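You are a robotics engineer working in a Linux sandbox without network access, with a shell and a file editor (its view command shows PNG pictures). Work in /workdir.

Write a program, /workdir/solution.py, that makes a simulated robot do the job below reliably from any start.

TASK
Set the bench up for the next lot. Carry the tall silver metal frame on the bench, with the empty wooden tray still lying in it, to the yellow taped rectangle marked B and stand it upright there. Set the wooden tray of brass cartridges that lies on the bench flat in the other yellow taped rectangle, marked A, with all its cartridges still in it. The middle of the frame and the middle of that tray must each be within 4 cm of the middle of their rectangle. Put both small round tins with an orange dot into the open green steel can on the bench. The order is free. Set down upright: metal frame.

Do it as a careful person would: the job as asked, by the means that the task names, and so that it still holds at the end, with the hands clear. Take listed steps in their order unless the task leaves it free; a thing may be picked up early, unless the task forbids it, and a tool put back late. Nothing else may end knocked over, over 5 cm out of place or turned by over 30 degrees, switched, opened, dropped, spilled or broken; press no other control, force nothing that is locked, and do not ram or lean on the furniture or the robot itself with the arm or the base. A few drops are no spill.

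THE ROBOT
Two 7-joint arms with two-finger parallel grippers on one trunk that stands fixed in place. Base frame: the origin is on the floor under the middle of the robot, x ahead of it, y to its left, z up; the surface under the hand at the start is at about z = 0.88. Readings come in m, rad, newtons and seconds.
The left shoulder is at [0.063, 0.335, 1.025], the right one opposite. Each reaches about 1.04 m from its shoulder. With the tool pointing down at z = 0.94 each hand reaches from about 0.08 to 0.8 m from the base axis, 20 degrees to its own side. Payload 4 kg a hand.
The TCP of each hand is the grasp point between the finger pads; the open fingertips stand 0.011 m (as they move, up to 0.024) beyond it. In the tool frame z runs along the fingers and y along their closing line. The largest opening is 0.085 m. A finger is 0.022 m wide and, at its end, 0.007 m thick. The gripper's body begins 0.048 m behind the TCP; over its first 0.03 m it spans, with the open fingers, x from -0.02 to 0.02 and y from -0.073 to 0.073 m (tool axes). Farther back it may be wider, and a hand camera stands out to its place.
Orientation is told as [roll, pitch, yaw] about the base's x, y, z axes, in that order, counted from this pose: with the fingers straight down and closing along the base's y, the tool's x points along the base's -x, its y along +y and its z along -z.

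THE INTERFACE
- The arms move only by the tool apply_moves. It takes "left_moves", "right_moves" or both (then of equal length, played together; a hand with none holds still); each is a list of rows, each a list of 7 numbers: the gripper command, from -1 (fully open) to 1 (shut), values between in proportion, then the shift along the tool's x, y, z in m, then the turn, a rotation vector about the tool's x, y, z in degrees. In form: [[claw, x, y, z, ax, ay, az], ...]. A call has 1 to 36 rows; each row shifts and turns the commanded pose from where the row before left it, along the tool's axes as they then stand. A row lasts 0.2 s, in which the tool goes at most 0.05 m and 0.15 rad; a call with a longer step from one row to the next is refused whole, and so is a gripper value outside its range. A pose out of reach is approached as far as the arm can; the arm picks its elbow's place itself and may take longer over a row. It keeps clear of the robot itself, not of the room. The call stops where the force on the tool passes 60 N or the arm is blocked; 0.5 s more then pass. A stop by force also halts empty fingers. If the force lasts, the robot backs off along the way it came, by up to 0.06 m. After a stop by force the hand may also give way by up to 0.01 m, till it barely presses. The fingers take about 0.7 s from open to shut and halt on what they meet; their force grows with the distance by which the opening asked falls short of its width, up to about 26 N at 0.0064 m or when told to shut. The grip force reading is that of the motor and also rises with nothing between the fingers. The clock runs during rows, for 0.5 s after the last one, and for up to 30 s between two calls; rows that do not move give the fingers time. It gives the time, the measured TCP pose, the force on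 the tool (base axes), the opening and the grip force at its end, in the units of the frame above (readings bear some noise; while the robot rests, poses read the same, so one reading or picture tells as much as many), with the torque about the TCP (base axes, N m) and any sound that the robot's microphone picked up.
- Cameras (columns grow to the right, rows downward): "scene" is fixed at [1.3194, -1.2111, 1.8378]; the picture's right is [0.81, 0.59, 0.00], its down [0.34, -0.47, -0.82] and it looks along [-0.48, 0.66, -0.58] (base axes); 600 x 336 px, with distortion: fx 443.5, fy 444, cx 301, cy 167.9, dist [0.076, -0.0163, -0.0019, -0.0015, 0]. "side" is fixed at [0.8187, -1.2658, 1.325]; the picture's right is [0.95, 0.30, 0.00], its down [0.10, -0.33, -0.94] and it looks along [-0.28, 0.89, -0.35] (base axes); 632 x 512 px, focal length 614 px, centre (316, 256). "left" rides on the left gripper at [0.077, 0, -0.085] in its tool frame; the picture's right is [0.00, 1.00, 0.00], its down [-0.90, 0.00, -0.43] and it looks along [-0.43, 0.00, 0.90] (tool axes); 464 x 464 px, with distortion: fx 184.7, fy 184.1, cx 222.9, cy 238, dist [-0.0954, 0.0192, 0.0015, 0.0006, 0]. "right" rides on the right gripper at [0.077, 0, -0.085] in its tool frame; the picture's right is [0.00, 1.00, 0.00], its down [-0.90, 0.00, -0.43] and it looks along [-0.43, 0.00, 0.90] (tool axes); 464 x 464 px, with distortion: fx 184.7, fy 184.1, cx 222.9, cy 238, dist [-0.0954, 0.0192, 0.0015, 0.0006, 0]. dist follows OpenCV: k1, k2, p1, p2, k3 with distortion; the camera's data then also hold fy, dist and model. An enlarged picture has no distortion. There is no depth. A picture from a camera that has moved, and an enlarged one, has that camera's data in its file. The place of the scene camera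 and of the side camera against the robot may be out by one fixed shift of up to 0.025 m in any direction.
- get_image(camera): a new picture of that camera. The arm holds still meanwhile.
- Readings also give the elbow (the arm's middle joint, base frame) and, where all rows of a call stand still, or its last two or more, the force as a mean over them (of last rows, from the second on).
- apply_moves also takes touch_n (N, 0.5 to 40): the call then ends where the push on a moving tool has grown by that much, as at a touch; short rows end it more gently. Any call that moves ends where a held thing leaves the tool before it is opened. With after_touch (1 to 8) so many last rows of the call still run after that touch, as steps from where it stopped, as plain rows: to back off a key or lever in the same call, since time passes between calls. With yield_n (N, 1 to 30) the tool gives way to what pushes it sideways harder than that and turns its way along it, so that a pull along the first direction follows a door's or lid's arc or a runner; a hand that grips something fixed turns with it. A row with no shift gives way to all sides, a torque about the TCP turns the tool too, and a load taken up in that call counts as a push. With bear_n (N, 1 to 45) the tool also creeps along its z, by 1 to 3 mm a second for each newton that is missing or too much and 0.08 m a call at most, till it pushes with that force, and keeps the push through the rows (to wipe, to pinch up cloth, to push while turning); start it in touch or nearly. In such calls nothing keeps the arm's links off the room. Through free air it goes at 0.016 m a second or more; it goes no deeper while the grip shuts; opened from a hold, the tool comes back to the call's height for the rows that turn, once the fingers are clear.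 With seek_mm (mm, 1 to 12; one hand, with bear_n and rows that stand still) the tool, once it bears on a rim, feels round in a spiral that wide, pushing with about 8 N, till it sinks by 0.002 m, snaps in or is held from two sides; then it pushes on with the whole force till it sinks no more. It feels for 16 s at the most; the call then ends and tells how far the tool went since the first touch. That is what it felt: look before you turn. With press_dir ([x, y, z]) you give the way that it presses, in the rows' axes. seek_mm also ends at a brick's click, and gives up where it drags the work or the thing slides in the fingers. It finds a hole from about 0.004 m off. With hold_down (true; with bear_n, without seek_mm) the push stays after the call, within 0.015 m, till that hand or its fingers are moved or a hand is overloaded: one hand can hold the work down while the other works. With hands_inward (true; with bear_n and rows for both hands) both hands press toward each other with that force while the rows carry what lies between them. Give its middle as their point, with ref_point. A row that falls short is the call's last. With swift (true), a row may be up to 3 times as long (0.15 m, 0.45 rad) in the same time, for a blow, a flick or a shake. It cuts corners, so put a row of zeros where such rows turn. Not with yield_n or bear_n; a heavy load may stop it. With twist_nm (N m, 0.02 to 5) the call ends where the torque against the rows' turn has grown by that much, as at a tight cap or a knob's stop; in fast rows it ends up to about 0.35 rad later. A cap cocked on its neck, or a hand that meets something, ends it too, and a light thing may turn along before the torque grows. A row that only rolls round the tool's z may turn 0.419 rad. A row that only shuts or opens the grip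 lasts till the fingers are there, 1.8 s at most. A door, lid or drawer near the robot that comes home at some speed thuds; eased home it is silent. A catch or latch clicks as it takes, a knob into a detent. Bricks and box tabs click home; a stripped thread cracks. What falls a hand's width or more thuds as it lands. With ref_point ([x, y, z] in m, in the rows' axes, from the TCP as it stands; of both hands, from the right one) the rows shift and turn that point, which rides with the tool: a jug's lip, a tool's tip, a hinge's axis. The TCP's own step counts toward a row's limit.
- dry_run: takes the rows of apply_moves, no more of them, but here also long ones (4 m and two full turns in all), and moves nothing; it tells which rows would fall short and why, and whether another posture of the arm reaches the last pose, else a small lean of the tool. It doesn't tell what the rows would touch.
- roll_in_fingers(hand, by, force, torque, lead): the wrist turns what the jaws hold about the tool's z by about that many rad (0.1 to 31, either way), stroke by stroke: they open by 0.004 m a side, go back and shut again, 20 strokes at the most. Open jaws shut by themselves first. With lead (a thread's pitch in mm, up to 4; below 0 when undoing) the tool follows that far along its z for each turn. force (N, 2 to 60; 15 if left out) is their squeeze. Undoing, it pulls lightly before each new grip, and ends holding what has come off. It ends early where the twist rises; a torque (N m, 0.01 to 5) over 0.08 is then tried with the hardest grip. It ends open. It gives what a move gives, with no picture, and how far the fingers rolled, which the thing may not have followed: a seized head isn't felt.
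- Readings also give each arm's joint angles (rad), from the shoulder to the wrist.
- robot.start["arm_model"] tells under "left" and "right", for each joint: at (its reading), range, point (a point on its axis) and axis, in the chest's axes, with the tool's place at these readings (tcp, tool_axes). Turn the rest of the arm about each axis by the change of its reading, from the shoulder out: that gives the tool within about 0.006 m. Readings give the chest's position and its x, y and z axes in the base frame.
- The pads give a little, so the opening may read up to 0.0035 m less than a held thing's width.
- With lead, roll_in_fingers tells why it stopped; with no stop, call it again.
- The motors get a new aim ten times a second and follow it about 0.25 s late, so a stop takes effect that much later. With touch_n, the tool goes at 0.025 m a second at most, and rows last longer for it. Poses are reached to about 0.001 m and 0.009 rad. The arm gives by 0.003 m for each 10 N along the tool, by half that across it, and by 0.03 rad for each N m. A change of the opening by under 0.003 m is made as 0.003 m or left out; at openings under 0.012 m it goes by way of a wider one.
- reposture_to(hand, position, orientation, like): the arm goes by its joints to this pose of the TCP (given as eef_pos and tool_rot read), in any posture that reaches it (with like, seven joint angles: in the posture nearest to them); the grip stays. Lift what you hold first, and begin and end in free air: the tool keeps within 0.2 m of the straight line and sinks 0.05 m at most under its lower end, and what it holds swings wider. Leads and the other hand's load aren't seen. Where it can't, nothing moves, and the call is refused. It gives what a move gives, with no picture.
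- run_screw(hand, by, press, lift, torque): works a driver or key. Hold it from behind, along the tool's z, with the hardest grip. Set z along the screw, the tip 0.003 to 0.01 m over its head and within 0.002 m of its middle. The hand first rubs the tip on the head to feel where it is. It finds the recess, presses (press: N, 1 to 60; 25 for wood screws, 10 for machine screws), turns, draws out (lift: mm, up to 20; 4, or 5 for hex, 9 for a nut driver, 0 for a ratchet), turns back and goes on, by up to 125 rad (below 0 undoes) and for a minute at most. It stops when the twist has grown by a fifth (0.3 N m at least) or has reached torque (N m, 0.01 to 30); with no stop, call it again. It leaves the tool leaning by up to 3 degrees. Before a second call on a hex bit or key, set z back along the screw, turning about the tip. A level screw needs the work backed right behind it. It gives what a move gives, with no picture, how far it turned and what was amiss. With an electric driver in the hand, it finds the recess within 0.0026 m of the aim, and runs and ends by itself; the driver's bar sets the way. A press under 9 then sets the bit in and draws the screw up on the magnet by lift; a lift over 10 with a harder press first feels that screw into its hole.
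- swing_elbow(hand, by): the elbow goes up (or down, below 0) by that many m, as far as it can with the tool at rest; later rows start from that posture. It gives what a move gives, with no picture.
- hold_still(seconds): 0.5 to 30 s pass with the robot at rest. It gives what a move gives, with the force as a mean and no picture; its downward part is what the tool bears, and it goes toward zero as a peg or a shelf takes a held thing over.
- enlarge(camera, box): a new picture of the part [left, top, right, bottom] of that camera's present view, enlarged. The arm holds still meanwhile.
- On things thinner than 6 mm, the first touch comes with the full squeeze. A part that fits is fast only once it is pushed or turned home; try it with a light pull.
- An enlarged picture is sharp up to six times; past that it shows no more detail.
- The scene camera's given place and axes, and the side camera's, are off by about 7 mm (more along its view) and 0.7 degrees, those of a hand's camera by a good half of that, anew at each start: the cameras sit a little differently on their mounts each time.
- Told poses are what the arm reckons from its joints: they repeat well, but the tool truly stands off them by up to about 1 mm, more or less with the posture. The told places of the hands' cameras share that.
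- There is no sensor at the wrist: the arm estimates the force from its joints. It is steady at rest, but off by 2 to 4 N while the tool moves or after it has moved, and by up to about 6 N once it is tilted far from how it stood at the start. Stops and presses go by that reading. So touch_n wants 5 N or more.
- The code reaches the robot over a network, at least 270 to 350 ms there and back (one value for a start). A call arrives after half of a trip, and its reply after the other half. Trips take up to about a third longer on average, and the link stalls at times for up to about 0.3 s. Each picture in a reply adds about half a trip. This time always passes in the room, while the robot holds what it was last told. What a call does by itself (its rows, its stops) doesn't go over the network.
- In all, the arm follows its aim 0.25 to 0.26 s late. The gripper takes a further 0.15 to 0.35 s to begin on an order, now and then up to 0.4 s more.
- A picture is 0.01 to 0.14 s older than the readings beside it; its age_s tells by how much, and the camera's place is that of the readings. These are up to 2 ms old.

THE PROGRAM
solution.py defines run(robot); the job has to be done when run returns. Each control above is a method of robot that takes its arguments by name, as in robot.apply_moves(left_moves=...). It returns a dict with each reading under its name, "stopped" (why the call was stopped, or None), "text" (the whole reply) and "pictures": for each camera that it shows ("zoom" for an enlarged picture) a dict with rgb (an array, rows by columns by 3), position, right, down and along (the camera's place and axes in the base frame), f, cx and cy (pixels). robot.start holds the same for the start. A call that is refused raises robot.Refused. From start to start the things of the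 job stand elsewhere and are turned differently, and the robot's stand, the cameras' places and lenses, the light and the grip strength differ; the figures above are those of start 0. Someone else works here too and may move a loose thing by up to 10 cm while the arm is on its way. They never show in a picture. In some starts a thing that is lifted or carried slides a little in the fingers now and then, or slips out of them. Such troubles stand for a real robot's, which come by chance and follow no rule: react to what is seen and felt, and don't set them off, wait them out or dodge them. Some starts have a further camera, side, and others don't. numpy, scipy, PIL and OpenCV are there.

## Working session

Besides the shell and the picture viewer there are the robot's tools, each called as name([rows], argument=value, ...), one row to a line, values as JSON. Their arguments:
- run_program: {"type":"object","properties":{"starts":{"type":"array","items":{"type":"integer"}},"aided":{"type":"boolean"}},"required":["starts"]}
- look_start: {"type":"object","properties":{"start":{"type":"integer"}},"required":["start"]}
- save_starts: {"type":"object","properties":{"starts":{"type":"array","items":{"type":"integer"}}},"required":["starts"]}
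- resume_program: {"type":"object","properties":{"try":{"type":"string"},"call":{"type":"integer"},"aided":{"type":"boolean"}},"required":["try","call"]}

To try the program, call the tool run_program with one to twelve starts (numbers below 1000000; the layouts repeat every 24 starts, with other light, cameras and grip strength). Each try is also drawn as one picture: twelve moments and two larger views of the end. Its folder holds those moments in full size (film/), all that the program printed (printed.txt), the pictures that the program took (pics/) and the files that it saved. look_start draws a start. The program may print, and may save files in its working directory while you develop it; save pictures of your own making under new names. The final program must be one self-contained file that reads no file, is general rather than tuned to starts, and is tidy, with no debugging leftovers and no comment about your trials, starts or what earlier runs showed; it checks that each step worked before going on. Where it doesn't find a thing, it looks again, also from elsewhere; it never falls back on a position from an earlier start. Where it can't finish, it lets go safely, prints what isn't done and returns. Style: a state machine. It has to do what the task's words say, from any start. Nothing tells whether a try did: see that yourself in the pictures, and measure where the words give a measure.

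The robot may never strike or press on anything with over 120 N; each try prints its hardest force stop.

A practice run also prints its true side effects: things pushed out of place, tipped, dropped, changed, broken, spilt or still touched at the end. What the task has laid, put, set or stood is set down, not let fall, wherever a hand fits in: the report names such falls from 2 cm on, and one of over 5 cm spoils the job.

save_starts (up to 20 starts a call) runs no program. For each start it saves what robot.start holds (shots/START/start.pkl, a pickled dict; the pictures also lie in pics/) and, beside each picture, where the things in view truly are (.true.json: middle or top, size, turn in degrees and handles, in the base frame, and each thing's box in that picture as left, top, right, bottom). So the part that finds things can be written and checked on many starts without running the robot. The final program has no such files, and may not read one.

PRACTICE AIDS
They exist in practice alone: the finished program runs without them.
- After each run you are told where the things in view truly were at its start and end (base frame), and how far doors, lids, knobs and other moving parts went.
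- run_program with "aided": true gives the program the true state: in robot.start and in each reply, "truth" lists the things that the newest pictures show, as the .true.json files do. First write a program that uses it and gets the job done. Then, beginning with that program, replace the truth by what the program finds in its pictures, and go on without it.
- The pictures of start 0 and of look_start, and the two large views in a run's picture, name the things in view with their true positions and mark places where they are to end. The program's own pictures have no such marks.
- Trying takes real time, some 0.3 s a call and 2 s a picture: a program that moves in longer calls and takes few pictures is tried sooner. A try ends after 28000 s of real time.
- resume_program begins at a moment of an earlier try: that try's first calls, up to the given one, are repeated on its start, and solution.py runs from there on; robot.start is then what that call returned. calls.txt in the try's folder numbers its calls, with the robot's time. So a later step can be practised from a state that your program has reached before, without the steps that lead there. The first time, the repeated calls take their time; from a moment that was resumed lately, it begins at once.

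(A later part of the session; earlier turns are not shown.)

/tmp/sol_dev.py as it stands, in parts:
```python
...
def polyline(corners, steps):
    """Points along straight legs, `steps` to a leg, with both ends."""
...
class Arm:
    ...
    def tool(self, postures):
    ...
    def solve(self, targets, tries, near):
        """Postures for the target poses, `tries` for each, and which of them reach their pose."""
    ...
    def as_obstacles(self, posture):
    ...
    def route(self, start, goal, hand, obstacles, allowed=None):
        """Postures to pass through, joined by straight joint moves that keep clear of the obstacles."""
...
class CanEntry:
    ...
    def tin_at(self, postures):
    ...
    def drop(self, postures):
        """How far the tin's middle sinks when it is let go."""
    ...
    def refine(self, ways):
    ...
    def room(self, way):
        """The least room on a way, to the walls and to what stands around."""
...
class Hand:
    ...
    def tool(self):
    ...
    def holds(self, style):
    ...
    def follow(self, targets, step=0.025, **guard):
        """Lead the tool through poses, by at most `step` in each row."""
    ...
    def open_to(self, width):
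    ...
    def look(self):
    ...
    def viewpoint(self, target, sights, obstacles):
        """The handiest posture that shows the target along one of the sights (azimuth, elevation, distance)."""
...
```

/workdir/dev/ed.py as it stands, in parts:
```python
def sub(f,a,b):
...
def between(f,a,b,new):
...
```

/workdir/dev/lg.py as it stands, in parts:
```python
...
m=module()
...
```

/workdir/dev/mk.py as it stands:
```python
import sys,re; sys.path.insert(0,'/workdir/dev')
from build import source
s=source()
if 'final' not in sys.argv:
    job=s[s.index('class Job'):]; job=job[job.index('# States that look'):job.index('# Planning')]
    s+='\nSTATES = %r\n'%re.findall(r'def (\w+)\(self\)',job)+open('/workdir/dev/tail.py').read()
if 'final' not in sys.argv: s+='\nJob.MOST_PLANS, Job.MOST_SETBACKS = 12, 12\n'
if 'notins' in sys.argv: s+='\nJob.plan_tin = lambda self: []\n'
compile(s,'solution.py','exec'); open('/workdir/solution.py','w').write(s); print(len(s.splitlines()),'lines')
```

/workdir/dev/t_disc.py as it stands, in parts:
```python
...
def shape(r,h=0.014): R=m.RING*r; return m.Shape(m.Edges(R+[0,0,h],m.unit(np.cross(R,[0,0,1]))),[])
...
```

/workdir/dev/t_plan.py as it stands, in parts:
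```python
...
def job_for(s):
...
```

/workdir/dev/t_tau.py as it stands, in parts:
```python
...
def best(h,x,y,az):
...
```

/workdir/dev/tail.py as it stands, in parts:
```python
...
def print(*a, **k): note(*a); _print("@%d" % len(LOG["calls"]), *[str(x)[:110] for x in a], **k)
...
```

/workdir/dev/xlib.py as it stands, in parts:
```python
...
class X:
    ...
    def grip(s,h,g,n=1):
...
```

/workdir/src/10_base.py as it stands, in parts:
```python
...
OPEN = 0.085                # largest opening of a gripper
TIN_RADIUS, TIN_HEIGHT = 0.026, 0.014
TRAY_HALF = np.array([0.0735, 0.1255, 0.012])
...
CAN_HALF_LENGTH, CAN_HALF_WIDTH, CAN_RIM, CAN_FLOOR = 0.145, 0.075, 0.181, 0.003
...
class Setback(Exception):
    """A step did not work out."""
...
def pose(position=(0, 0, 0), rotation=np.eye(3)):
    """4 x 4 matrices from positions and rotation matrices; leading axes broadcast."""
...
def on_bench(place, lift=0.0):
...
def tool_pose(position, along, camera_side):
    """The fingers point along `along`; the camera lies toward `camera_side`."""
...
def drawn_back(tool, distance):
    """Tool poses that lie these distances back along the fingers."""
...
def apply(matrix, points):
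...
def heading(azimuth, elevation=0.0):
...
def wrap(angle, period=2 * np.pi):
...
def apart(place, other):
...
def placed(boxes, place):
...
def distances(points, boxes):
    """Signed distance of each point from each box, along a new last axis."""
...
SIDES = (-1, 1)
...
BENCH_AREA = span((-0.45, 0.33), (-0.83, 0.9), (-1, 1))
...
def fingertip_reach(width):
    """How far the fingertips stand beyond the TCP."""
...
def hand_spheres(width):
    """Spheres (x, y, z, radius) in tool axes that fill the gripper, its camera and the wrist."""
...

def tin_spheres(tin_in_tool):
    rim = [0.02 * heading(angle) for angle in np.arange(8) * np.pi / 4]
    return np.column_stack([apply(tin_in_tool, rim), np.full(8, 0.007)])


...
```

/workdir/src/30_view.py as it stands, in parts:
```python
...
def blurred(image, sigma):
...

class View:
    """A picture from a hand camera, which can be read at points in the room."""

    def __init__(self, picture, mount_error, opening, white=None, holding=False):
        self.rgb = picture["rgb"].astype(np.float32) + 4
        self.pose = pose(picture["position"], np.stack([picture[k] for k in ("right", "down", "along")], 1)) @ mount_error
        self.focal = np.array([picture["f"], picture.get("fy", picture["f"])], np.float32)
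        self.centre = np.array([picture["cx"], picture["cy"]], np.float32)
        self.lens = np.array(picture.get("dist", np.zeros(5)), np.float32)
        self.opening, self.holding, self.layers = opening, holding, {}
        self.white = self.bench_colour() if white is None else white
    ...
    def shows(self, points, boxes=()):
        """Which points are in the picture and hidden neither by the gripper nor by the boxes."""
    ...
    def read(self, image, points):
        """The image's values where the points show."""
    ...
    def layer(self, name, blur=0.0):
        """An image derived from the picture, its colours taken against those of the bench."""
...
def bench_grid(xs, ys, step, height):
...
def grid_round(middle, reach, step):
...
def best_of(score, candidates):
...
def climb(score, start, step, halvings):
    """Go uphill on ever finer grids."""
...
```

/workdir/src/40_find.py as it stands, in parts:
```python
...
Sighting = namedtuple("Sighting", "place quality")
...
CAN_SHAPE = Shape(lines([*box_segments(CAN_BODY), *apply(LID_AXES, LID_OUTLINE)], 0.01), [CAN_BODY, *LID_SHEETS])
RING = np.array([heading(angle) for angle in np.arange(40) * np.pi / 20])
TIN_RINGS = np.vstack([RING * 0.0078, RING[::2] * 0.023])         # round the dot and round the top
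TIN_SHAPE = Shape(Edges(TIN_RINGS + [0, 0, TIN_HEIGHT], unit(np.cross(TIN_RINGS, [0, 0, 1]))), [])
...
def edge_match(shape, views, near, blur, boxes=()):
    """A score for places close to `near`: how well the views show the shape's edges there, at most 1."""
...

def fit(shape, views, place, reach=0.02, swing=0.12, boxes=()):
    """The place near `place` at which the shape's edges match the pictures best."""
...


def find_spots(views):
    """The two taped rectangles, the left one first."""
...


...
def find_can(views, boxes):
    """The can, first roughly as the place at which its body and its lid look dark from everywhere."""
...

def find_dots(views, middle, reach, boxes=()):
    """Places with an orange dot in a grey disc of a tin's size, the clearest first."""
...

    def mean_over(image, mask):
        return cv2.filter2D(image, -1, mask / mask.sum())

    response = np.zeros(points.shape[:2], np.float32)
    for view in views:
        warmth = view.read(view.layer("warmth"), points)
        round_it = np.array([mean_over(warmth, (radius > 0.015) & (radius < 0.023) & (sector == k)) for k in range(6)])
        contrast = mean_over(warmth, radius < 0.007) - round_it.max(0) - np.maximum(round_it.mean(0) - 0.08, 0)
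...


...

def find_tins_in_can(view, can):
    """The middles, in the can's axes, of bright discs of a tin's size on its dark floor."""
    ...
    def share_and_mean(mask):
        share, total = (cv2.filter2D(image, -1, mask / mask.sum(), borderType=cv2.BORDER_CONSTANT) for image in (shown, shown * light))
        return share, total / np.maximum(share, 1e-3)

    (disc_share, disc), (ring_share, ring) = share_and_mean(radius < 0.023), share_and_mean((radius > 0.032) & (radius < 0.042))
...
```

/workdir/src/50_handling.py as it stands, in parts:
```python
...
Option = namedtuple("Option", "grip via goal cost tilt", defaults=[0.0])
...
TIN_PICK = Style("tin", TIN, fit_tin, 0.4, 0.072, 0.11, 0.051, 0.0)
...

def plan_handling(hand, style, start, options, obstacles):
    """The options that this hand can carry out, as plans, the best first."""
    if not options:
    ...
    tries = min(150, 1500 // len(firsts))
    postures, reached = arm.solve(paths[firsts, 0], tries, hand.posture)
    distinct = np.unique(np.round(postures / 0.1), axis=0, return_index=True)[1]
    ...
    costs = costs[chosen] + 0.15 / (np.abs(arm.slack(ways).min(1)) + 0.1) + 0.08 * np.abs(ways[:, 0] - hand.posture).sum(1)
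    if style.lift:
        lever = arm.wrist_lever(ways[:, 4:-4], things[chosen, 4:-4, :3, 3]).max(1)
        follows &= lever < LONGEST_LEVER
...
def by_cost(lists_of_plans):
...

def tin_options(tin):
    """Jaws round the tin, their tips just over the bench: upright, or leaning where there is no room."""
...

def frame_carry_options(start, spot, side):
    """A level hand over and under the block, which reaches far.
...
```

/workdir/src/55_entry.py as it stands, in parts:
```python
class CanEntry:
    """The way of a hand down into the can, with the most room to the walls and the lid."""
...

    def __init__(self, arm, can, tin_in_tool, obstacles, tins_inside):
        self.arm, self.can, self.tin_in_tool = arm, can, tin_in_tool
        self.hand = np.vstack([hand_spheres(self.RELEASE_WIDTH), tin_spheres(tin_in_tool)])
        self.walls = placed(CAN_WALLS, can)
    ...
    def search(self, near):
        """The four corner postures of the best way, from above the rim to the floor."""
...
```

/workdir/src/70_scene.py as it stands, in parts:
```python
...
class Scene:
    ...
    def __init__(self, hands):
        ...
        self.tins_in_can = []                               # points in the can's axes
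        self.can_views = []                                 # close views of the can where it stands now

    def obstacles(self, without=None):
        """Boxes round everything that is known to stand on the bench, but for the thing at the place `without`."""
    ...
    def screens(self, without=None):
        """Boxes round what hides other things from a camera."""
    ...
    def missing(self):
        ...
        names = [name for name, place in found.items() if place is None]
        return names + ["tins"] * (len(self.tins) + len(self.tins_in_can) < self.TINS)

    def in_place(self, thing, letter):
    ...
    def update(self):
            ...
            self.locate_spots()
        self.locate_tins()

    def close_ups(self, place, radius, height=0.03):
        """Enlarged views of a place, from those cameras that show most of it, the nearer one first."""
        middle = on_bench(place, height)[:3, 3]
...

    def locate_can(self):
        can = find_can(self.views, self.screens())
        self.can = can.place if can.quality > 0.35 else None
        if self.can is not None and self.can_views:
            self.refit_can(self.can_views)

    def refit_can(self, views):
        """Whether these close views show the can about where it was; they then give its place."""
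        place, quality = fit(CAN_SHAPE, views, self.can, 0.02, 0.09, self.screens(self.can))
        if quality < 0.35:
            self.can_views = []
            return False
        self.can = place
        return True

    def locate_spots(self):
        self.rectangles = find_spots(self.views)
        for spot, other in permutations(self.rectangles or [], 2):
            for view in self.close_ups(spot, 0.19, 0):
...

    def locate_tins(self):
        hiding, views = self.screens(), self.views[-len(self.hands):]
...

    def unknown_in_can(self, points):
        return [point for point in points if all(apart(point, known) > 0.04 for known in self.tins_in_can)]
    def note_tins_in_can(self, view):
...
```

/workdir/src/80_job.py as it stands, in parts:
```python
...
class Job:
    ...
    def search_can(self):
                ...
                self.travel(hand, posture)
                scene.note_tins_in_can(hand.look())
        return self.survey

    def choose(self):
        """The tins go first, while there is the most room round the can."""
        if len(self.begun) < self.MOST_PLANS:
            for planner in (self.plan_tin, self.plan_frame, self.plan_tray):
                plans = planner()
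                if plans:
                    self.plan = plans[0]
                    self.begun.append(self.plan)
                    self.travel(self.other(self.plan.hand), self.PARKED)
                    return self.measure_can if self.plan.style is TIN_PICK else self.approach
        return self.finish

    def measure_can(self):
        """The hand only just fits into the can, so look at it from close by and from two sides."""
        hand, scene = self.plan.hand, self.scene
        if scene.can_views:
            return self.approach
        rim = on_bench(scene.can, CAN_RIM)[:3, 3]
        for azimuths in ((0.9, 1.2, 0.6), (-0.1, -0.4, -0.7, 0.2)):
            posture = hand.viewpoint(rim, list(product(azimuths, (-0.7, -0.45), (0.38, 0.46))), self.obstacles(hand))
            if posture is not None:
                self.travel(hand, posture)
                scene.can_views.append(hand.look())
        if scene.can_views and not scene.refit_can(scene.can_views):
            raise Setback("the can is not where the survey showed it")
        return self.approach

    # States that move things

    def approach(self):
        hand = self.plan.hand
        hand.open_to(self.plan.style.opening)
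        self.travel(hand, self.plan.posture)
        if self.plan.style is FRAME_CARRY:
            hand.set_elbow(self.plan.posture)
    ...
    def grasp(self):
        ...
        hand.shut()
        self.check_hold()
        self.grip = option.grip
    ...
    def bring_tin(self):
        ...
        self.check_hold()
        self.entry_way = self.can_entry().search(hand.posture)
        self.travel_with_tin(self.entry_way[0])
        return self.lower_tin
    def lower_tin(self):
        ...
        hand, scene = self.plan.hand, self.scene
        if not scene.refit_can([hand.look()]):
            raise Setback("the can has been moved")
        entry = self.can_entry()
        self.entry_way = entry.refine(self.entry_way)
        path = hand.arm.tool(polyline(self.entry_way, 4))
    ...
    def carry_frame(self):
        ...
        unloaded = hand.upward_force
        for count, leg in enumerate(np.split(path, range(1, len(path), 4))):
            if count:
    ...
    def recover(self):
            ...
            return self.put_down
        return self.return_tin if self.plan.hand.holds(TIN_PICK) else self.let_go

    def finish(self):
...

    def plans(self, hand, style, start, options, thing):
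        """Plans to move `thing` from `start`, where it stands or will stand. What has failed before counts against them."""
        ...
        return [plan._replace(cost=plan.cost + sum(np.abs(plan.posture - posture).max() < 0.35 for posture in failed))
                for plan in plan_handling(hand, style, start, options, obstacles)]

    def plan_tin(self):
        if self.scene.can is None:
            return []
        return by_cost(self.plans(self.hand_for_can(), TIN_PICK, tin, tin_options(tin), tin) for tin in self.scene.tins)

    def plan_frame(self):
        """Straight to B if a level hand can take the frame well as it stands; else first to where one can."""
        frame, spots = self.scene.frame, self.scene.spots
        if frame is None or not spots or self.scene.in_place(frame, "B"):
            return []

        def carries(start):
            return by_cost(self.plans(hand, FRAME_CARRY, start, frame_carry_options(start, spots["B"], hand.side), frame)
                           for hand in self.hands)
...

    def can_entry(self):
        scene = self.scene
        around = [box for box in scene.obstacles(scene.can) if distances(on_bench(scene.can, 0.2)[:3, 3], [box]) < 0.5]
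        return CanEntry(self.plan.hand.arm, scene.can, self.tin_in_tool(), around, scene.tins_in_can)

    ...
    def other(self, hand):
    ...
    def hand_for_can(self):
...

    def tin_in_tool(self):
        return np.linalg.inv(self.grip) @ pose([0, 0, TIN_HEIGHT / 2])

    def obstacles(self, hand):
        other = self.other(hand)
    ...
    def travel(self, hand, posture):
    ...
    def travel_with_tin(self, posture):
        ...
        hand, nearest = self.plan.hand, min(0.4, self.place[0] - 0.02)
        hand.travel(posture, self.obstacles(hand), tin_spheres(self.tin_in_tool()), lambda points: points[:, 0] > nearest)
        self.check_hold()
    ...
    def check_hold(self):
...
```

```bash
cd /workdir; rm -rf old/src5; cp -r src old/src5; cd dev; cat > e1.py <<'E'
from ed import *
f='src/40_find.py'
between(f,'def fit(shape, views','def find_spots','''def fit(shape, views, place, reach=0.02, swing=0.12, boxes=(), pull=0.0):
    """The place near `place` at which the shape's edges match the pictures best. `pull` keeps it there in case of doubt."""

    def score(near, blur):
        match = edge_match(shape, views, near, blur, boxes)
        return lambda places: match(places) - pull * np.linalg.norm((places - place) * [1, 1, 0.15], axis=1)

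    yaw_step = 0.035 if swing else 0.0
    rough, _ = best_of(score(place, 0.004), grid_round(place, (reach, reach, swing), (0.004, 0.004, yaw_step)))
    fine, _ = climb(score(rough, 0.001), rough, (0.002, 0.002, yaw_step / 2), 2)
    return Sighting(*climb(score(fine, 0), fine, (0.0008, 0.0008, yaw_step / 6), 3))


''')
between(f,'def find_dots(','def find_tins_in_can','''def tin_level(middle, reach, step):
    """A level grid at the height of a tin's top, with room for a tin within `reach` of the middle."""
    return bench_grid(*(middle[k] + np.multiply(SIDES, reach[k] + 0.03) for k in (0, 1)), step, TIN_HEIGHT)


def peaks_of(response, points, least):
    peaks = (response == cv2.dilate(response, np.ones((31, 31)))) & (response > least)
    found = [Sighting(np.array([*points[cell][:2], 0]), float(response[cell])) for cell in zip(*np.nonzero(peaks))]
    return sorted(found, key=lambda sighting: -sighting.quality)


def find_dots(views, middle, reach, boxes=()):
    """Places with an orange dot in a grey disc of a tin's size, the clearest first."""
    step = 0.002
    points = tin_level(middle, reach, step)
    offsets = np.stack(np.meshgrid(*[np.arange(-12, 13) * step] * 2, indexing="ij"), -1)
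    radius, sector = np.linalg.norm(offsets, axis=2), (np.arctan2(offsets[..., 1], offsets[..., 0]) // (np.pi / 3)) % 6
    response = np.zeros(points.shape[:2], np.float32)
    for view in views:
        warmth = view.read(view.layer("warmth"), points)
        round_it = np.array([mean_over(warmth, (radius > 0.015) & (radius < 0.023) & (sector == k)) for k in range(6)])
        contrast = mean_over(warmth, radius < 0.007) - round_it.max(0) - np.maximum(round_it.mean(0) - 0.08, 0)
        response = np.maximum(response, contrast * view.shows(points, boxes))
    return peaks_of(response, points, 0.08)


def find_discs(view, middle, reach, boxes=()):
    """Places with a plain disc of a tin's size, which is how a tin looks upside down; the clearest first."""
    step = 0.0015
    points = tin_level(middle, (reach, reach), step)
    light = view.read(view.layer("light"), points)
    dx, dy = np.gradient(light)
    slope = np.hypot(dx, dy) + 1e-6
    scale = view.shows(points, boxes) / (slope * (slope + 0.015 * (blurred(light, 6) + 0.3)))
    x, y = np.meshgrid(*[np.arange(-20, 21) * step + 1e-9] * 2, indexing="ij")
    radius = np.hypot(x, y)

    def roundness(weights):
        """How well edges run round each point, at the distances that have weight."""
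        weights = weights / (weights.sum() * radius ** 2)
        return (cv2.filter2D((dx * dx - dy * dy) * scale, -1, weights * (x * x - y * y))
                + cv2.filter2D(2 * dx * dy * scale, -1, weights * 2 * x * y))

    rim, dot = (roundness(np.exp(-((radius - size) / 0.001) ** 2)) for size in (TIN_RADIUS, DOT_RADIUS))
    return peaks_of(rim - np.maximum(dot - 0.1, 0), points, 0.3)


def fit_upright_tin(view, place, reach, boxes=()):
    """The tin with an orange dot next to a place, in a close or an enlarged view."""
    dots = [dot.place for dot in find_dots([view], place, (reach, reach), boxes) if dot.quality > 0.2]
    if not dots:
        return Sighting(place, 0.0)
    return fit(TIN_SHAPE, [view], min(dots, key=lambda dot: apart(dot, place)), 0.008, 0, boxes)


def fit_tin(view, place, reach, boxes=()):
    """The tin next to a place, whichever side of it is up."""
    upright = fit_upright_tin(view, place, reach, boxes)
    return upright if upright.quality else next(iter(find_discs(view, place, reach, boxes)), upright)


''')
sub(f,'RING * 0.0078, RING[::2] * 0.023])         #','RING * DOT_RADIUS, RING[::2] * 0.023])     #')
sub(f,'''        share, total = (cv2.filter2D(image, -1, mask / mask.sum(), borderType=cv2.BORDER_CONSTANT) for image in (shown, shown * light))
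        return share, total / np.maximum(share, 1e-3)
''','''        share = mean_over(shown, mask)
        return share, mean_over(shown * light, mask) / np.maximum(share, 1e-3)
''')
sub('src/30_view.py','''

class View:''','''

def mean_over(image, mask):
    return cv2.filter2D(image, -1, mask / mask.sum(), borderType=cv2.BORDER_CONSTANT)


class View:''')
sub('src/10_base.py','TIN_RADIUS, TIN_HEIGHT = 0.026, 0.014','TIN_RADIUS, TIN_HEIGHT, DOT_RADIUS = 0.026, 0.014, 0.0078')

f='src/50_handling.py'
sub(f,'''def plan_handling(hand, style, start, options, obstacles):
    """The options that this hand can carry out, as plans, the best first."""''','''def plan_handling(hand, style, start, options, obstacles, onward=None):
    """The options that this hand can carry out, as plans, the best first. `onward` is a posture that it will take next."""''')
sub(f,"arm.solve(paths[firsts, 0], tries, hand.posture)","arm.solve(paths[firsts, 0], tries, hand.posture if onward is None else onward)")
sub(f,'''    if style.lift:
        lever =''','''    if onward is not None:
        costs += 0.5 * np.abs(ways[:, -1] - onward).sum(1)
    if style.lift:
        lever =''')
between(f,'def tin_options','def frame_carry_options','''def tin_grip(spin, lean):
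    """Jaws round a tin, their tips just over the bench."""
    tips = 0.011 * np.sin(lean) * np.array([np.cos(spin), np.sin(spin), 1]) + [0, 0, 0.003]
    return drawn_back(tool_pose(tips, heading(spin, lean - np.pi / 2), heading(spin)), fingertip_reach(2 * TIN_RADIUS))


def tin_options(tin, leans):
    return [Option(tin_grip(spin, lean), tin, tin, 5 * lean) for spin, lean in product(np.radians(np.arange(0, 360, 15)), leans)]


''')

f='src/70_scene.py'
sub(f,'''        self.can_views = []                                 # close views of the can where it stands now
''','''        self.measured_can = None                            # the can's place as seen from close by
        self.lost_at = None                                 # where a tin last slipped out of the jaws
''')
sub(f,'''names + ["tins"] * (len(self.tins) + len(self.tins_in_can) < self.TINS)
''','''names + ["tins"] * (not self.tins and self.tins_not_found())

    def tins_not_found(self):
        return len(self.tins) + len(self.tins_in_can) < self.TINS
''')
sub(f,'''        self.locate_tins()
''','''        self.locate_tins()
        if self.lost_at is not None and self.tins_not_found():
            self.locate_upturned_tin()
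''')
between(f,'    def locate_can(self):','    def locate_spots','''    def locate_can(self):
        """The place measured from close by holds as long as the can is seen there."""
        (can, quality), measured = find_can(self.views, self.screens()), self.measured_can
        if quality > 0.35:
            if measured is not None and apart(can, measured) < 0.018 and abs(wrap(can[2] - measured[2])) < 0.08:
                self.can = measured
            else:
                self.can, self.measured_can = can, None

    def measure_can(self, views, least_quality, pull):
        """Whether these close views show the can about where it was; they then give its place."""
        place, quality = fit(CAN_SHAPE, views, self.can, 0.02, 0.09, self.screens(self.can), pull)
        self.measured_can = None
        if quality > least_quality:
            self.can = self.measured_can = place
        return self.measured_can is not None

''')
between(f,'    def locate_tins(self):','    def unknown_in_can','''    def may_be_new_tin(self, place):
        """Whether a place is on the bench and clear of the tins found so far."""
        on_it = not self.rectangles or distances(on_bench(place)[:3, 3], placed([BENCH_AREA], self.rectangles[0] * [1, 1, 0])) < 0
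        return on_it and all(apart(place, tin) > 0.04 for tin in self.tins)

    def confirm_tin(self, place, fit_in):
        """Whether an enlarged view shows a tin at this place, which is then noted."""
        for view in self.close_ups(place, 0.07, TIN_HEIGHT):
            found = fit_in(view, place, 0.02, self.screens())
            if found.quality > TIN_PICK.least_quality:
                self.tins.append(found.place)
                return True
        return False

    def locate_tins(self):
        hiding, views = self.screens(), self.views[-len(self.hands):]
        dots = [dot for dot in find_dots(views, (0.68, 0.05), (0.4, 0.8), hiding) if self.may_be_new_tin(dot.place)]
        dots.sort(key=lambda dot: -fit(TIN_SHAPE, views, dot.place, 0.008, 0, hiding).quality - dot.quality)
        for rank, dot in enumerate(dots[:5]):
            if (rank == 0 or self.tins_not_found()) and self.may_be_new_tin(dot.place):
                self.confirm_tin(dot.place, fit_upright_tin)

    def locate_upturned_tin(self):
        """A tin that has fallen may lie upside down, and then only shows in enlarged views."""
        tiles = [np.array([x, y, 0]) for x, y in product((0.48, 0.88), (-0.5, -0.1, 0.3, 0.7))]
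        for tile in [self.lost_at, *sorted(tiles, key=lambda tile: apart(tile, self.lost_at))]:
            for view in self.close_ups(tile, 0.22, TIN_HEIGHT):
                for place, quality in find_discs(view, tile, 0.25, self.screens())[:3]:
                    free = distances(on_bench(place, 0.007)[:3, 3], self.obstacles()).min() > -0.02
                    if quality > 0.38 and free and self.may_be_new_tin(place) and self.confirm_tin(place, fit_tin):
                        return

''')

f='src/80_job.py'
sub(f,'''                scene.note_tins_in_can(hand.look())
        return self.survey''','''                scene.note_tins_in_can(hand.look())
        return self.choose''')
between(f,'    def choose(self):','    # States that move','''    def choose(self):
        """The tins go first, while there is the most room round the can."""
        scene = self.scene
        if len(self.begun) == self.MOST_PLANS:
            return self.finish
        if scene.tins and scene.can is not None and scene.measured_can is None:
            return self.measure_can
        for planner in (self.plan_tin, self.plan_frame, self.plan_tray):
            plans = planner()
            if plans:
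                self.plan = plans[0]
                self.begun.append(self.plan)
                return self.approach
        return self.finish

    def measure_can(self):
        """The hand only just fits into the can, so look at it from close by and from two sides."""
        hand, views = self.hand_for_can(), []
        rim = on_bench(self.scene.can, CAN_RIM)[:3, 3]
        self.travel(self.other(hand), self.PARKED)
        for azimuths in ((0.9, 1.2, 0.6), (-0.1, -0.4, -0.7, 0.2)):
            posture = hand.viewpoint(rim, list(product(azimuths, (-0.7, -0.45), (0.38, 0.46))), self.obstacles(hand))
            if posture is not None:
                self.travel(hand, posture)
                views.append(hand.look())
        if not self.scene.measure_can(views or self.scene.views, 0.35, pull=0):
            raise Setback("the can is not where the survey showed it")
        return self.choose

''')
sub(f,'''        hand = self.plan.hand
        hand.open_to(self.plan.style.opening)
''','''        hand = self.plan.hand
        self.travel(self.other(hand), self.PARKED)
        hand.open_to(self.plan.style.opening)
''')
sub(f,'''        self.entry_way = self.can_entry().search(hand.posture)
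''','')
sub(f,'''        hand, scene = self.plan.hand, self.scene
        scene.tins = [tin for tin in scene.tins if tin is not self.plan.start]
''','''        self.scene.tins = [tin for tin in self.scene.tins if tin is not self.plan.start]
''')
sub(f,'''        if not scene.refit_can([hand.look()]):
            raise Setback("the can has been moved")
        entry = self.can_entry()
''','''        if not scene.measure_can([hand.look()], 0.22, pull=5):
            raise Setback("the can is not where it was measured")
        entry = self.can_entry(self.grip)
''')
between(f,'        for count, leg in enumerate(np.split','            self.check_hold()','''        for count, target in enumerate(path):
            if count:
                hand.follow(target, 0.012, touch_n=1.5 * self.TOUCH)
            else:
                hand.follow(target, 0.005)
''')
sub(f,'''        return self.return_tin if self.plan.hand.holds(TIN_PICK) else self.let_go
''','''        if self.plan.hand.holds(TIN_PICK):
            return self.return_tin
        self.scene.lost_at = np.array([*self.plan.hand.tool[:2, 3], 0])
        return self.let_go
''')
sub(f,'def plans(self, hand, style, start, options, thing):','def plans(self, hand, style, start, options, thing, onward=None):')
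sub(f,'plan_handling(hand, style, start, options, obstacles)]','plan_handling(hand, style, start, options, obstacles, onward)]')
between(f,'    def plan_tin(self):','    def plan_frame','''    def plan_tin(self):
        """A grip that leads on smoothly into the can; the hand leans far only where it cannot reach the tin otherwise."""
        if self.scene.can is None or not self.scene.tins:
            return []
        hand = self.hand_for_can()
        self.entry_way = self.can_entry(tin_grip(0, 0)).search(hand.posture)
        for leans in np.radians([(0, 18), (36, 54)]):
            plans = by_cost(self.plans(hand, TIN_PICK, tin, tin_options(tin, leans), tin, self.entry_way[0]) for tin in self.scene.tins)
            if plans:
                return plans
        return []

''')
sub(f,'    def can_entry(self):','    def can_entry(self, grip):')
sub(f,'CanEntry(self.plan.hand.arm, scene.can, self.tin_in_tool(), around','CanEntry(self.hand_for_can().arm, scene.can, tin_in_tool(grip), around')
sub(f,'''    def tin_in_tool(self):
        return np.linalg.inv(self.grip) @ pose([0, 0, TIN_HEIGHT / 2])

''','')
sub(f,'tin_spheres(self.tin_in_tool())','tin_spheres(self.grip)')
sub(f,'scene.can, tin_in_tool(grip), around','scene.can, grip, around')
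sub('src/10_base.py','''def tin_spheres(tin_in_tool):
    rim = [0.02 * heading(angle) for angle in np.arange(8) * np.pi / 4]
    return np.column_stack([apply(tin_in_tool, rim), np.full(8, 0.007)])''','''def tin_spheres(grip):
    """The same for a tin that is held by this grip."""
    rim = [0.02 * heading(angle) + [0, 0, TIN_HEIGHT / 2] for angle in np.arange(8) * np.pi / 4]
    return np.column_stack([apply(np.linalg.inv(grip), rim), np.full(8, TIN_HEIGHT / 2)])''')
f='src/55_entry.py'
sub(f,'''    def __init__(self, arm, can, tin_in_tool, obstacles, tins_inside):
        self.arm, self.can, self.tin_in_tool = arm, can, tin_in_tool
        self.hand = np.vstack([hand_spheres(self.RELEASE_WIDTH), tin_spheres(tin_in_tool)])''','''    def __init__(self, arm, can, grip, obstacles, tins_inside):
        self.arm, self.can, self.tin_in_tool = arm, can, np.linalg.inv(grip) @ pose([0, 0, TIN_HEIGHT / 2])
        self.hand = np.vstack([hand_spheres(self.RELEASE_WIDTH), tin_spheres(grip)])''')
E
python3 e1.py && python3 mk.py && cat t_plan.py par.sh
```

```text
1739 lines
import sys,time,types; sys.path.insert(0,'/workdir/dev')
from lg import *; from truth import *; from feas import canpose
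def pl(p): return np.array([p[0],p[1],np.radians(p[2]) if len(p)>2 else 0])
def job_for(s):
    st=dict(surv(s)['start']); t=truth(s)
    for h in ('left','right'): st[h+'_joint angles']=list(m.Job.OVERLOOKS[0])
    J=m.Job(types.SimpleNamespace(start=st)); S=J.scene
    S.can=pl(canpose(s)); S.frame=pl(t['frame']); S.tray=pl(t['tray']); B=np.array([*t['B'][:2],0]); A=np.array([*t['A'][:2],0])
    S.tins=[pl(x) for x in t['tins']]; S.rectangles=[B,A]; S.spots={'A':A,'B':B}; return J
def lever(p):
    T=m.on_bench(m.course(p.start,p.option),p.style.lift); P=np.concatenate([m.stood_off(m.on_bench(p.start)@p.option.grip,p.style,p.option.tilt,np.linspace(1,0,4)),T@p.option.grip])
    w,_=p.hand.arm.track(p.posture[None],P[None]); return p.hand.arm.wrist_lever(w[0,4:],T[:,:3,3]).max()
if __name__=='__main__':
  for s in map(int,sys.argv[1].split(',')):
    J=job_for(s); S=J.scene; out=[]; t0=time.time()
    while S.tins:
        P=J.plan_tin()
        if not P: out.append('tin NONE'); S.tins=[]; break
        out.append('tin %.1f'%P[0].cost); S.tins=[t for t in S.tins if t is not P[0].start]
    for k in range(3):
        P=J.plan_frame()
        if not P:
            if not S.in_place(S.frame,'B'): out.append('frame NONE')
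            break
        p=P[0]; S.frame=p.option.goal; out.append('%s %s %.1f lev %.3f'%('turn' if p.style is m.FRAME_TURN else 'carry',p.hand.name[0],p.cost,lever(p))+(' (%.2f %.2f %.0f)'%(*S.frame[:2],np.degrees(m.wrap(S.frame[2],np.pi))) if p.style is m.FRAME_TURN else ' skew %.0f'%np.degrees(m.wrap(S.frame[2]-np.pi/2,np.pi))))
    P=J.plan_tray(); out.append('tray %s %.1f'%(P[0].hand.name[0],P[0].cost) if P else 'tray NONE')
    print(s,' | '.join(out),'%.0fs'%(time.time()-t0),flush=True)
#!/bin/bash
export OMP_NUM_THREADS=1 OPENBLAS_NUM_THREADS=1
cd /workdir
python3 $1 ${2:-0,1,2,3,4,5,6,7,8,9,10,11} > v/f1.txt 2>&1 &
python3 $1 ${3:-12,13,14,15,16,17,18,19,20,21,22,23} > v/f2.txt 2>&1
wait; cat v/f1.txt v/f2.txt
```

```bash
cd /workdir/dev; cat > t_route.py <<'E'
from t_plan import *
for s in map(int,sys.argv[1].split(',')):
    J=job_for(s); S=J.scene; out=[]; t0=time.time()
    while S.tins:
        P=J.plan_tin()
        if not P: out.append('tin NONE'); break
        p=P[0]; S.tins=[t for t in S.tins if t is not p.start]; h=p.hand
        obs=S.obstacles()+J.other(h).arm.as_obstacles(J.PARKED)+[m.BENCH_SLAB]; near=min(0.4,p.start[0]-0.02)
        way=h.arm.route(p.posture,J.entry_way[0],np.vstack([m.hand_spheres(0.051),m.tin_spheres(p.option.grip)]),obs,lambda P:P[:,0]>near)
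        E=J.can_entry(p.option.grip); w=E.refine(J.entry_way)
        if way is None: out.append('no route')
        else:
            T=h.arm.tool(m.polyline(way,20))
            out.append('c%.1f lean %2.0f dq %.1f legs %d len %.2f z %.2f tilt %2.0f room %s drop %.3f'%(p.cost,np.degrees(np.arccos(-p.option.grip[2,2])),np.abs(p.posture-J.entry_way[0]).sum(),len(way)-1,np.linalg.norm(np.diff(T[:,:3,3],axis=0),axis=1).sum(),T[:,2,3].max()-0.88,np.degrees(np.arccos(-T[:,2,2])).max(),np.round(np.multiply(E.room(w),1e3)),E.drop(w[-1])))
        S.tins_in_can.append(m.apply(np.linalg.inv(m.on_bench(S.can)),[E.tin_at(w[-1])])[0])
    print('%2d'%s,' | '.join(out),'%.0fs'%(time.time()-t0),flush=True)
E
cd ..; time dev/par.sh dev/t_route.py
```

```text
 0 c2.7 lean  0 dq 3.1 legs 2 len 0.50 z 0.27 tilt 33 room [ 9. 79.] drop 0.011 | c4.1 lean  0 dq 5.1 legs 1 len 0.64 z 0.27 tilt 41 room [ 9. 64.] drop 0.015 10s
/workdir/dev/t_route.py:14: RuntimeWarning: invalid value encountered in arccos
  out.append('c%.1f lean %2.0f dq %.1f legs %d len %.2f z %.2f tilt %2.0f room %s drop %.3f'%(p.cost,np.degrees(np.arccos(-p.option.grip[2,2])),np.abs(p.posture-J.entry_way[0]).sum(),len(way)-1,np.linalg.norm(np.diff(T[:,:3,3],axis=0),axis=1).sum(),T[:,2,3].max()-0.88,np.degrees(np.arccos(-T[:,2,2])).max(),np.round(np.multiply(E.room(w),1e3)),E.drop(w[-1])))
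 1 c2.0 lean  0 dq 1.4 legs 2 len 0.37 z 0.27 tilt nan room [ 9. 29.] drop 0.010 | c2.1 lean  0 dq 2.0 legs 2 len 0.41 z 0.27 tilt nan room [ 9. 31.] drop 0.012 9s
 2 c2.4 lean  0 dq 2.1 legs 2 len 0.45 z 0.26 tilt 29 room [ 9. 29.] drop 0.010 | c3.3 lean  0 dq 3.1 legs 2 len 0.51 z 0.26 tilt nan room [ 9. 30.] drop 0.011 10s
 3 c2.0 lean  0 dq 1.6 legs 2 len 0.37 z 0.28 tilt nan room [ 9. 29.] drop 0.010 | c2.6 lean  0 dq 3.0 legs 2 len 0.48 z 0.27 tilt nan room [ 9. 31.] drop 0.012 9s
 4 c1.9 lean  0 dq 1.7 legs 2 len 0.42 z 0.30 tilt 29 room [ 9. 29.] drop 0.010 | c2.1 lean  0 dq 1.8 legs 2 len 0.41 z 0.28 tilt 37 room [ 9. 31.] drop 0.013 9s
 5 c2.2 lean  0 dq 1.6 legs 2 len 0.41 z 0.30 tilt nan room [ 9. 29.] drop 0.010 | c2.3 lean  0 dq 2.1 legs 2 len 0.48 z 0.28 tilt nan room [ 9. 30.] drop 0.011 9s
 6 c2.0 lean  0 dq 1.9 legs 2 len 0.44 z 0.30 tilt 31 room [ 9. 66.] drop 0.010 | c2.8 lean  0 dq 2.8 legs 2 len 0.36 z 0.26 tilt 20 room [ 9. 60.] drop 0.009 9s
 7 c2.6 lean  0 dq 2.2 legs 3 len 0.74 z 0.28 tilt 40 room [4. 6.] drop 0.017 | c3.4 lean  0 dq 2.3 legs 3 len 0.88 z 0.37 tilt nan room [4. 5.] drop 0.019 9s
 8 c1.7 lean  0 dq 1.2 legs 2 len 0.36 z 0.29 tilt 39 room [ 9. 29.] drop 0.010 | c2.0 lean  0 dq 1.6 legs 2 len 0.48 z 0.29 tilt 41 room [ 9. 31.] drop 0.012 8s
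 9 c2.1 lean  0 dq 2.1 legs 2 len 0.52 z 0.29 tilt nan room [ 9. 29.] drop 0.010 | c2.8 lean  0 dq 2.7 legs 2 len 0.44 z 0.27 tilt nan room [ 9. 31.] drop 0.011 8s
10 c2.3 lean  0 dq 1.5 legs 4 len 1.06 z 0.41 tilt 39 room [3. 4.] drop 0.019 | c2.9 lean  0 dq 3.1 legs 2 len 0.56 z 0.30 tilt 39 room [3. 5.] drop 0.025 9s
11 c2.0 lean  0 dq 1.8 legs 2 len 0.42 z 0.30 tilt nan room [ 9. 57.] drop 0.011 | c9.8 lean  0 dq 6.1 legs 3 len 0.70 z 0.33 tilt 21 room [ 9. 56.] drop 0.010 11s
12 c2.5 lean  0 dq 2.8 legs 2 len 0.50 z 0.30 tilt 31 room [ 9. 29.] drop 0.010 | c2.5 lean  0 dq 1.6 legs 2 len 0.54 z 0.29 tilt 35 room [10. 25.] drop 0.014 11s
/workdir/dev/t_route.py:14: RuntimeWarning: invalid value encountered in arccos
  out.append('c%.1f lean %2.0f dq %.1f legs %d len %.2f z %.2f tilt %2.0f room %s drop %.3f'%(p.cost,np.degrees(np.arccos(-p.option.grip[2,2])),np.abs(p.posture-J.entry_way[0]).sum(),len(way)-1,np.linalg.norm(np.diff(T[:,:3,3],axis=0),axis=1).sum(),T[:,2,3].max()-0.88,np.degrees(np.arccos(-T[:,2,2])).max(),np.round(np.multiply(E.room(w),1e3)),E.drop(w[-1])))
13 c2.0 lean  0 dq 1.7 legs 2 len 0.45 z 0.28 tilt nan room [ 9. 43.] drop 0.010 | c2.8 lean  0 dq 2.8 legs 2 len 0.44 z 0.27 tilt nan room [ 9. 48.] drop 0.012 9s
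14 c2.3 lean  0 dq 2.3 legs 2 len 0.47 z 0.29 tilt 28 room [ 9. 29.] drop 0.010 | c2.9 lean  0 dq 3.7 legs 2 len 0.54 z 0.28 tilt 33 room [ 8. 28.] drop 0.009 9s
15 c1.8 lean  0 dq 1.5 legs 2 len 0.41 z 0.25 tilt nan room [ 9. 29.] drop 0.010 | c2.6 lean  0 dq 2.6 legs 2 len 0.62 z 0.28 tilt 33 room [ 9. 30.] drop 0.011 8s
16 c2.3 lean  0 dq 1.4 legs 2 len 0.34 z 0.25 tilt nan room [10. 24.] drop 0.010 | c5.3 lean 18 dq 4.3 legs 4 len 0.88 z 0.32 tilt 31 room [10. 24.] drop 0.013 10s
17 c2.1 lean  0 dq 2.1 legs 2 len 0.43 z 0.29 tilt 29 room [ 9. 71.] drop 0.010 | c2.5 lean  0 dq 2.3 legs 2 len 0.46 z 0.27 tilt 34 room [ 9. 74.] drop 0.011 9s
18 c2.3 lean  0 dq 2.1 legs 2 len 0.50 z 0.36 tilt 31 room [ 9. 29.] drop 0.010 | c3.2 lean  0 dq 2.0 legs 3 len 0.80 z 0.44 tilt 34 room [ 9. 25.] drop 0.014 9s
19 c3.2 lean  0 dq 2.1 legs 4 len 1.67 z 0.56 tilt nan room [-0.  0.] drop 0.031 | c3.5 lean  0 dq 2.6 legs 4 len 1.82 z 0.57 tilt nan room [-0.  1.] drop 0.031 9s
20 c2.8 lean  0 dq 3.1 legs 2 len 0.46 z 0.26 tilt 48 room [ 1. 68.] drop 0.022 | c3.8 lean  0 dq 3.8 legs 3 len 0.97 z 0.40 tilt nan room [ 3. 70.] drop 0.023 9s
21 c1.9 lean  0 dq 1.6 legs 2 len 0.40 z 0.29 tilt nan room [ 9. 55.] drop 0.010 | c4.0 lean  0 dq 4.2 legs 2 len 0.45 z 0.25 tilt 27 room [ 8. 54.] drop 0.009 9s
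22 c2.0 lean  0 dq 1.8 legs 2 len 0.45 z 0.28 tilt nan room [ 9. 29.] drop 0.010 | c2.5 lean  0 dq 1.2 legs 2 len 0.37 z 0.25 tilt nan room [ 9. 31.] drop 0.012 9s
23 c2.5 lean  0 dq 2.9 legs 2 len 0.44 z 0.30 tilt 29 room [ 9. 58.] drop 0.010 | c3.1 lean  0 dq 3.7 legs 2 len 0.57 z 0.27 tilt 43 room [ 9. 61.] drop 0.014 8s
real	1m49.780s
user	3m22.330s
sys	0m15.077s
```

```bash
cd /workdir/dev; cat > t_r2.py <<'E'
from t_plan import *
real=np.random.default_rng
for s in map(int,sys.argv[1].split(',')):
    J=job_for(s); S=J.scene; print(s,'can',S.can,'B',S.spots['B'],'tins',S.tins,'frame',S.frame)
    while S.tins:
        P=J.plan_tin()
        p=P[0]; S.tins=[t for t in S.tins if t is not p.start]; h=p.hand
        obs=S.obstacles()+J.other(h).arm.as_obstacles(J.PARKED)+[m.BENCH_SLAB]; near=min(0.4,p.start[0]-0.02); out=[]
        for seed in range(10):
            np.random.default_rng=lambda x: real(seed); t0=time.time()
            way=h.arm.route(p.posture,J.entry_way[0],np.vstack([m.hand_spheres(0.051),m.tin_spheres(p.option.grip)]),obs,lambda P:P[:,0]>near)
            T=h.arm.tool(m.polyline(way,20))
            out.append('%.2f/%.2f/%2.0f(%.1fs)'%(np.linalg.norm(np.diff(T[:,:3,3],axis=0),axis=1).sum(),T[:,2,3].max()-0.88,np.degrees(np.arccos(-0.9999*T[:,2,2])).max(),time.time()-t0))
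        np.random.default_rng=real
        print('  ',' '.join(out)); print('   ',p.posture,J.entry_way[0],h.arm.tool(J.entry_way[0])[:3,2])
        E=J.can_entry(p.option.grip); w=J.entry_way
        S.tins_in_can.append(m.apply(np.linalg.inv(m.on_bench(S.can)),[E.tin_at(w[-1])])[0])
E
cd ..; time dev/par.sh dev/t_r2.py 7,10,18 19,20; grep -E "entry room|Setback|stop" runs/022_start43/events.txt | cut -c1-150
```

```text
7 can [0.779  0.3065 3.1316] B [0.75 0.07 0.  ] tins [array([0.471, 0.345, 0.   ]), array([0.446, 0.456, 0.   ])] frame [0.408  0.055  0.1745]
   0.74/0.28/40(0.1s) 0.51/0.25/41(0.1s) 0.57/0.27/38(0.1s) 0.57/0.28/45(0.1s) 0.57/0.30/38(0.1s) 0.67/0.32/50(0.1s) 0.73/0.28/39(0.1s) 0.62/0.36/41(0.1s) 0.75/0.30/38(0.0s) 0.69/0.34/38(0.1s)
    [-1.131   0.9103 -1.7339  1.6296  0.8989  1.663   0.4602] [-0.5039  1.1204 -1.8286  0.6841  1.0719  1.5245  0.503 ] [ 0.3691 -0.4932 -0.7877]
   0.88/0.37/57(0.1s) 0.79/0.30/39(0.1s) 0.59/0.29/39(0.1s) 0.67/0.27/39(0.2s) 0.92/0.35/40(0.2s) 0.82/0.25/44(0.1s) 1.12/0.40/43(0.2s) 0.89/0.43/39(0.3s) 0.98/0.36/39(0.2s) 0.89/0.31/40(0.2s)
    [-0.855   0.846  -1.6455  1.615  -2.2981 -1.5972 -2.3693] [-0.5133  1.1246 -1.8297  0.7029 -2.0653 -1.4966 -2.633 ] [ 0.3879 -0.4933 -0.7786]
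10 can [ 0.8219  0.2665 -3.1116] B [0.8  0.07 0.  ] tins [array([0.494, 0.134, 0.   ]), array([0.428, 0.491, 0.   ])] frame [ 0.494  -0.187  -1.2566]
   1.06/0.41/39(0.2s) 1.10/0.34/52(0.5s) 1.13/0.31/39(0.2s) 1.00/0.28/45(0.2s) 0.90/0.28/39(0.4s) 1.34/0.37/47(0.4s) 1.13/0.33/42(0.2s) 1.37/0.46/40(0.2s) 0.88/0.31/52(0.2s) 0.89/0.37/56(0.2s)
    [-0.2415  1.0021 -1.6866  1.3948  1.0207  1.7622  0.5912] [-0.3436  1.1105 -1.7306  0.4894  1.0706  1.4914  0.5353] [ 0.3998 -0.4864 -0.7769]
   0.56/0.30/39(0.1s) 0.60/0.26/49(0.1s) 0.59/0.31/39(0.0s) 0.58/0.29/43(0.0s) 0.60/0.26/41(0.1s) 0.66/0.40/58(0.0s) 0.61/0.29/41(0.0s) 0.73/0.42/47(0.1s) 0.54/0.28/39(0.0s) 0.72/0.44/51(0.1s)
    [-1.26    0.673  -1.4571  1.643   0.6742  1.4436  0.5185] [-0.3474  1.0969 -1.6618  0.4867  1.0035  1.4705  0.5453] [ 0.4053 -0.4845 -0.7752]
18 can [0.85 0.31 0.  ] B [0.85 0.07 0.  ] tins [array([0.466, 0.059, 0.   ]), array([0.603, 0.456, 0.   ])] frame [ 0.627   0.074  -3.0543]
   0.50/0.36/31(0.0s) 0.38/0.25/30(0.1s) 0.42/0.27/30(0.0s) 0.45/0.28/34(0.0s) 0.44/0.25/30(0.0s) 0.34/0.25/30(0.0s) 0.38/0.26/30(0.0s) 0.44/0.30/30(0.0s) 0.44/0.26/30(0.0s) 0.43/0.35/40(0.0s)
    [-0.0665  0.6313  0.3296  1.0967 -0.1938  1.4422  0.361 ] [-0.0626  0.9215  0.0386  0.2683 -0.3027  1.4975  0.8347] [ 0.4441 -0.2336 -0.865 ]
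   0.80/0.44/34(0.1s) 0.91/0.43/42(0.2s) 1.05/0.41/54(0.1s) 0.73/0.39/33(0.1s) 0.77/0.39/43(0.2s) 1.00/0.41/51(0.1s) 0.89/0.42/43(0.1s) 1.06/0.42/59(0.1s) 0.71/0.32/33(0.1s) 0.93/0.44/44(0.1s)
    [ 0.0874  0.6028 -0.8858  1.3573  0.4622  1.3939  2.4388] [-0.1433  0.9805 -0.7234  0.2509  0.4124  1.4316  2.4154] [ 0.4911 -0.2393 -0.8376]
19 can [0.8504 0.2865 3.0518] B [0.8  0.07 0.  ] tins [array([0.476, 0.182, 0.   ]), array([0.524, 0.283, 0.   ])] frame [ 0.49   -0.019  -2.3387]
   1.67/0.56/45(0.3s) 0.92/0.49/42(0.1s) 1.05/0.39/47(0.0s) 0.96/0.43/44(0.3s) 1.39/0.49/42(0.3s) 1.14/0.53/71(0.3s) 0.94/0.50/44(0.2s) 0.78/0.42/42(0.6s) 0.96/0.50/43(0.1s) 1.10/0.57/75(0.1s)
    [ 0.8713  0.8835  1.6654  1.4862  2.2536 -1.6975  2.5262] [ 0.5128  1.092   1.7075  0.349   2.1321 -1.5233  2.4587] [ 0.5092  0.4321 -0.7443]
   1.82/0.57/88(0.2s) 0.81/0.46/46(0.4s) 0.82/0.33/45(0.1s) 0.66/0.36/44(0.2s) 1.30/0.50/46(0.3s) 0.92/0.50/62(0.4s) 0.75/0.41/43(0.2s) 0.76/0.43/42(0.1s) 0.86/0.43/43(0.1s) 1.43/0.51/55(0.2s)
    [ 1.153   0.9436  1.8087  1.571   2.2116 -1.7627  2.6534] [ 0.5032  1.0975  1.7268  0.361   2.1237 -1.5185  2.4619] [ 0.5035  0.4477 -0.739 ]
20 can [0.958  0.271  0.1134] B [0.85 0.07 0.  ] tins [array([0.445, 0.003, 0.   ]), array([0.512, 0.37 , 0.   ])] frame [0.641  0.088  0.1571]
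   0.46/0.26/48(0.0s) 0.48/0.25/48(0.0s) 0.52/0.26/48(0.0s) 0.47/0.27/48(0.0s) 0.50/0.25/48(0.0s) 0.48/0.27/48(0.0s) 0.46/0.26/48(0.0s) 0.50/0.27/48(0.0s) 0.49/0.28/48(0.0s) 0.47/0.27/48(0.0s)
    [ 0.5796  0.5184  1.0709  1.5271 -0.46    1.3701  1.0518] [ 0.2755  1.009   1.1994  0.5337 -1.3422  1.1266  0.9729] [ 0.7232 -0.1539 -0.6732]
   0.97/0.40/51(0.1s) 1.20/0.45/46(0.2s) 1.01/0.40/52(0.1s) 0.84/0.46/45(0.2s) 0.95/0.38/70(0.1s) 0.90/0.42/57(0.1s) 0.96/0.47/45(0.1s) 1.06/0.47/55(0.0s) 0.95/0.46/54(0.1s) 0.96/0.39/55(0.1s)
    [ 1.2989  0.6721  1.1291  1.3388  2.5413 -1.4914 -2.5739] [ 0.2053  1.0258  1.2037  0.3928  1.7668 -1.2391 -2.2663] [ 0.6739 -0.1994 -0.7114]
@35   entry room [-0.  0.] drop 0.031
@48   entry room [-0.  0.] drop 0.031
@77 Setback in grasp: the tin is not where it was seen before
@100   entry room [-0.  1.] drop 0.031
@110 stop bring_tin stopped (left hand): the held thing left the tool; the commanded pose is now the measured one
@110 Setback in bring_tin: stopped (left hand): the held thing left the tool; the commanded pose is now the measured one
real	0m38.625s
user	1m1.093s
sys	0m4.079s
```

look_start(start=19)

```text
t: 0.0
left_eef_pos: [0.3447, 0.1499, 1.2543]
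left_tool_rot: [0.0, 0.0, -0.002]
left_contact_force: [0.0, 0.0, 0.0]
left_moment: [0.0, 0.0, 0.0]
left_gripper_width: 0.0851
left_finger_force: 0.1
left_joint angles: [0.534, 0.112, -0.031, 1.065, 0.003, 1.965, 2.578]
left_elbow: [0.1029, 0.3108, 1.443]
right_eef_pos: [0.3589, -0.1128, 1.2542]
right_tool_rot: [0.0, -0.002, 0.0]
right_contact_force: [0.0, 0.0, 0.0]
right_moment: [0.0, 0.0, 0.0]
right_gripper_width: 0.0851
right_finger_force: 0.1
right_joint angles: [0.567, 0.197, -0.08, 0.962, 0.017, 1.983, 2.501]
right_elbow: [0.1319, -0.291, 1.4378]
chest position: [-0.0, 0.0001, 1.0249]
chest axes: [[1.0, -0.0002, 0.0], [0.0002, 1.0, 0.0], [0.0, 0.0, 1.0]]
pictures: runs/025_start19/pics/000_scene.png, runs/025_start19/pics/000_right.png, runs/025_start19/pics/000_left.png, runs/025_start19/pics/000_side.png
```

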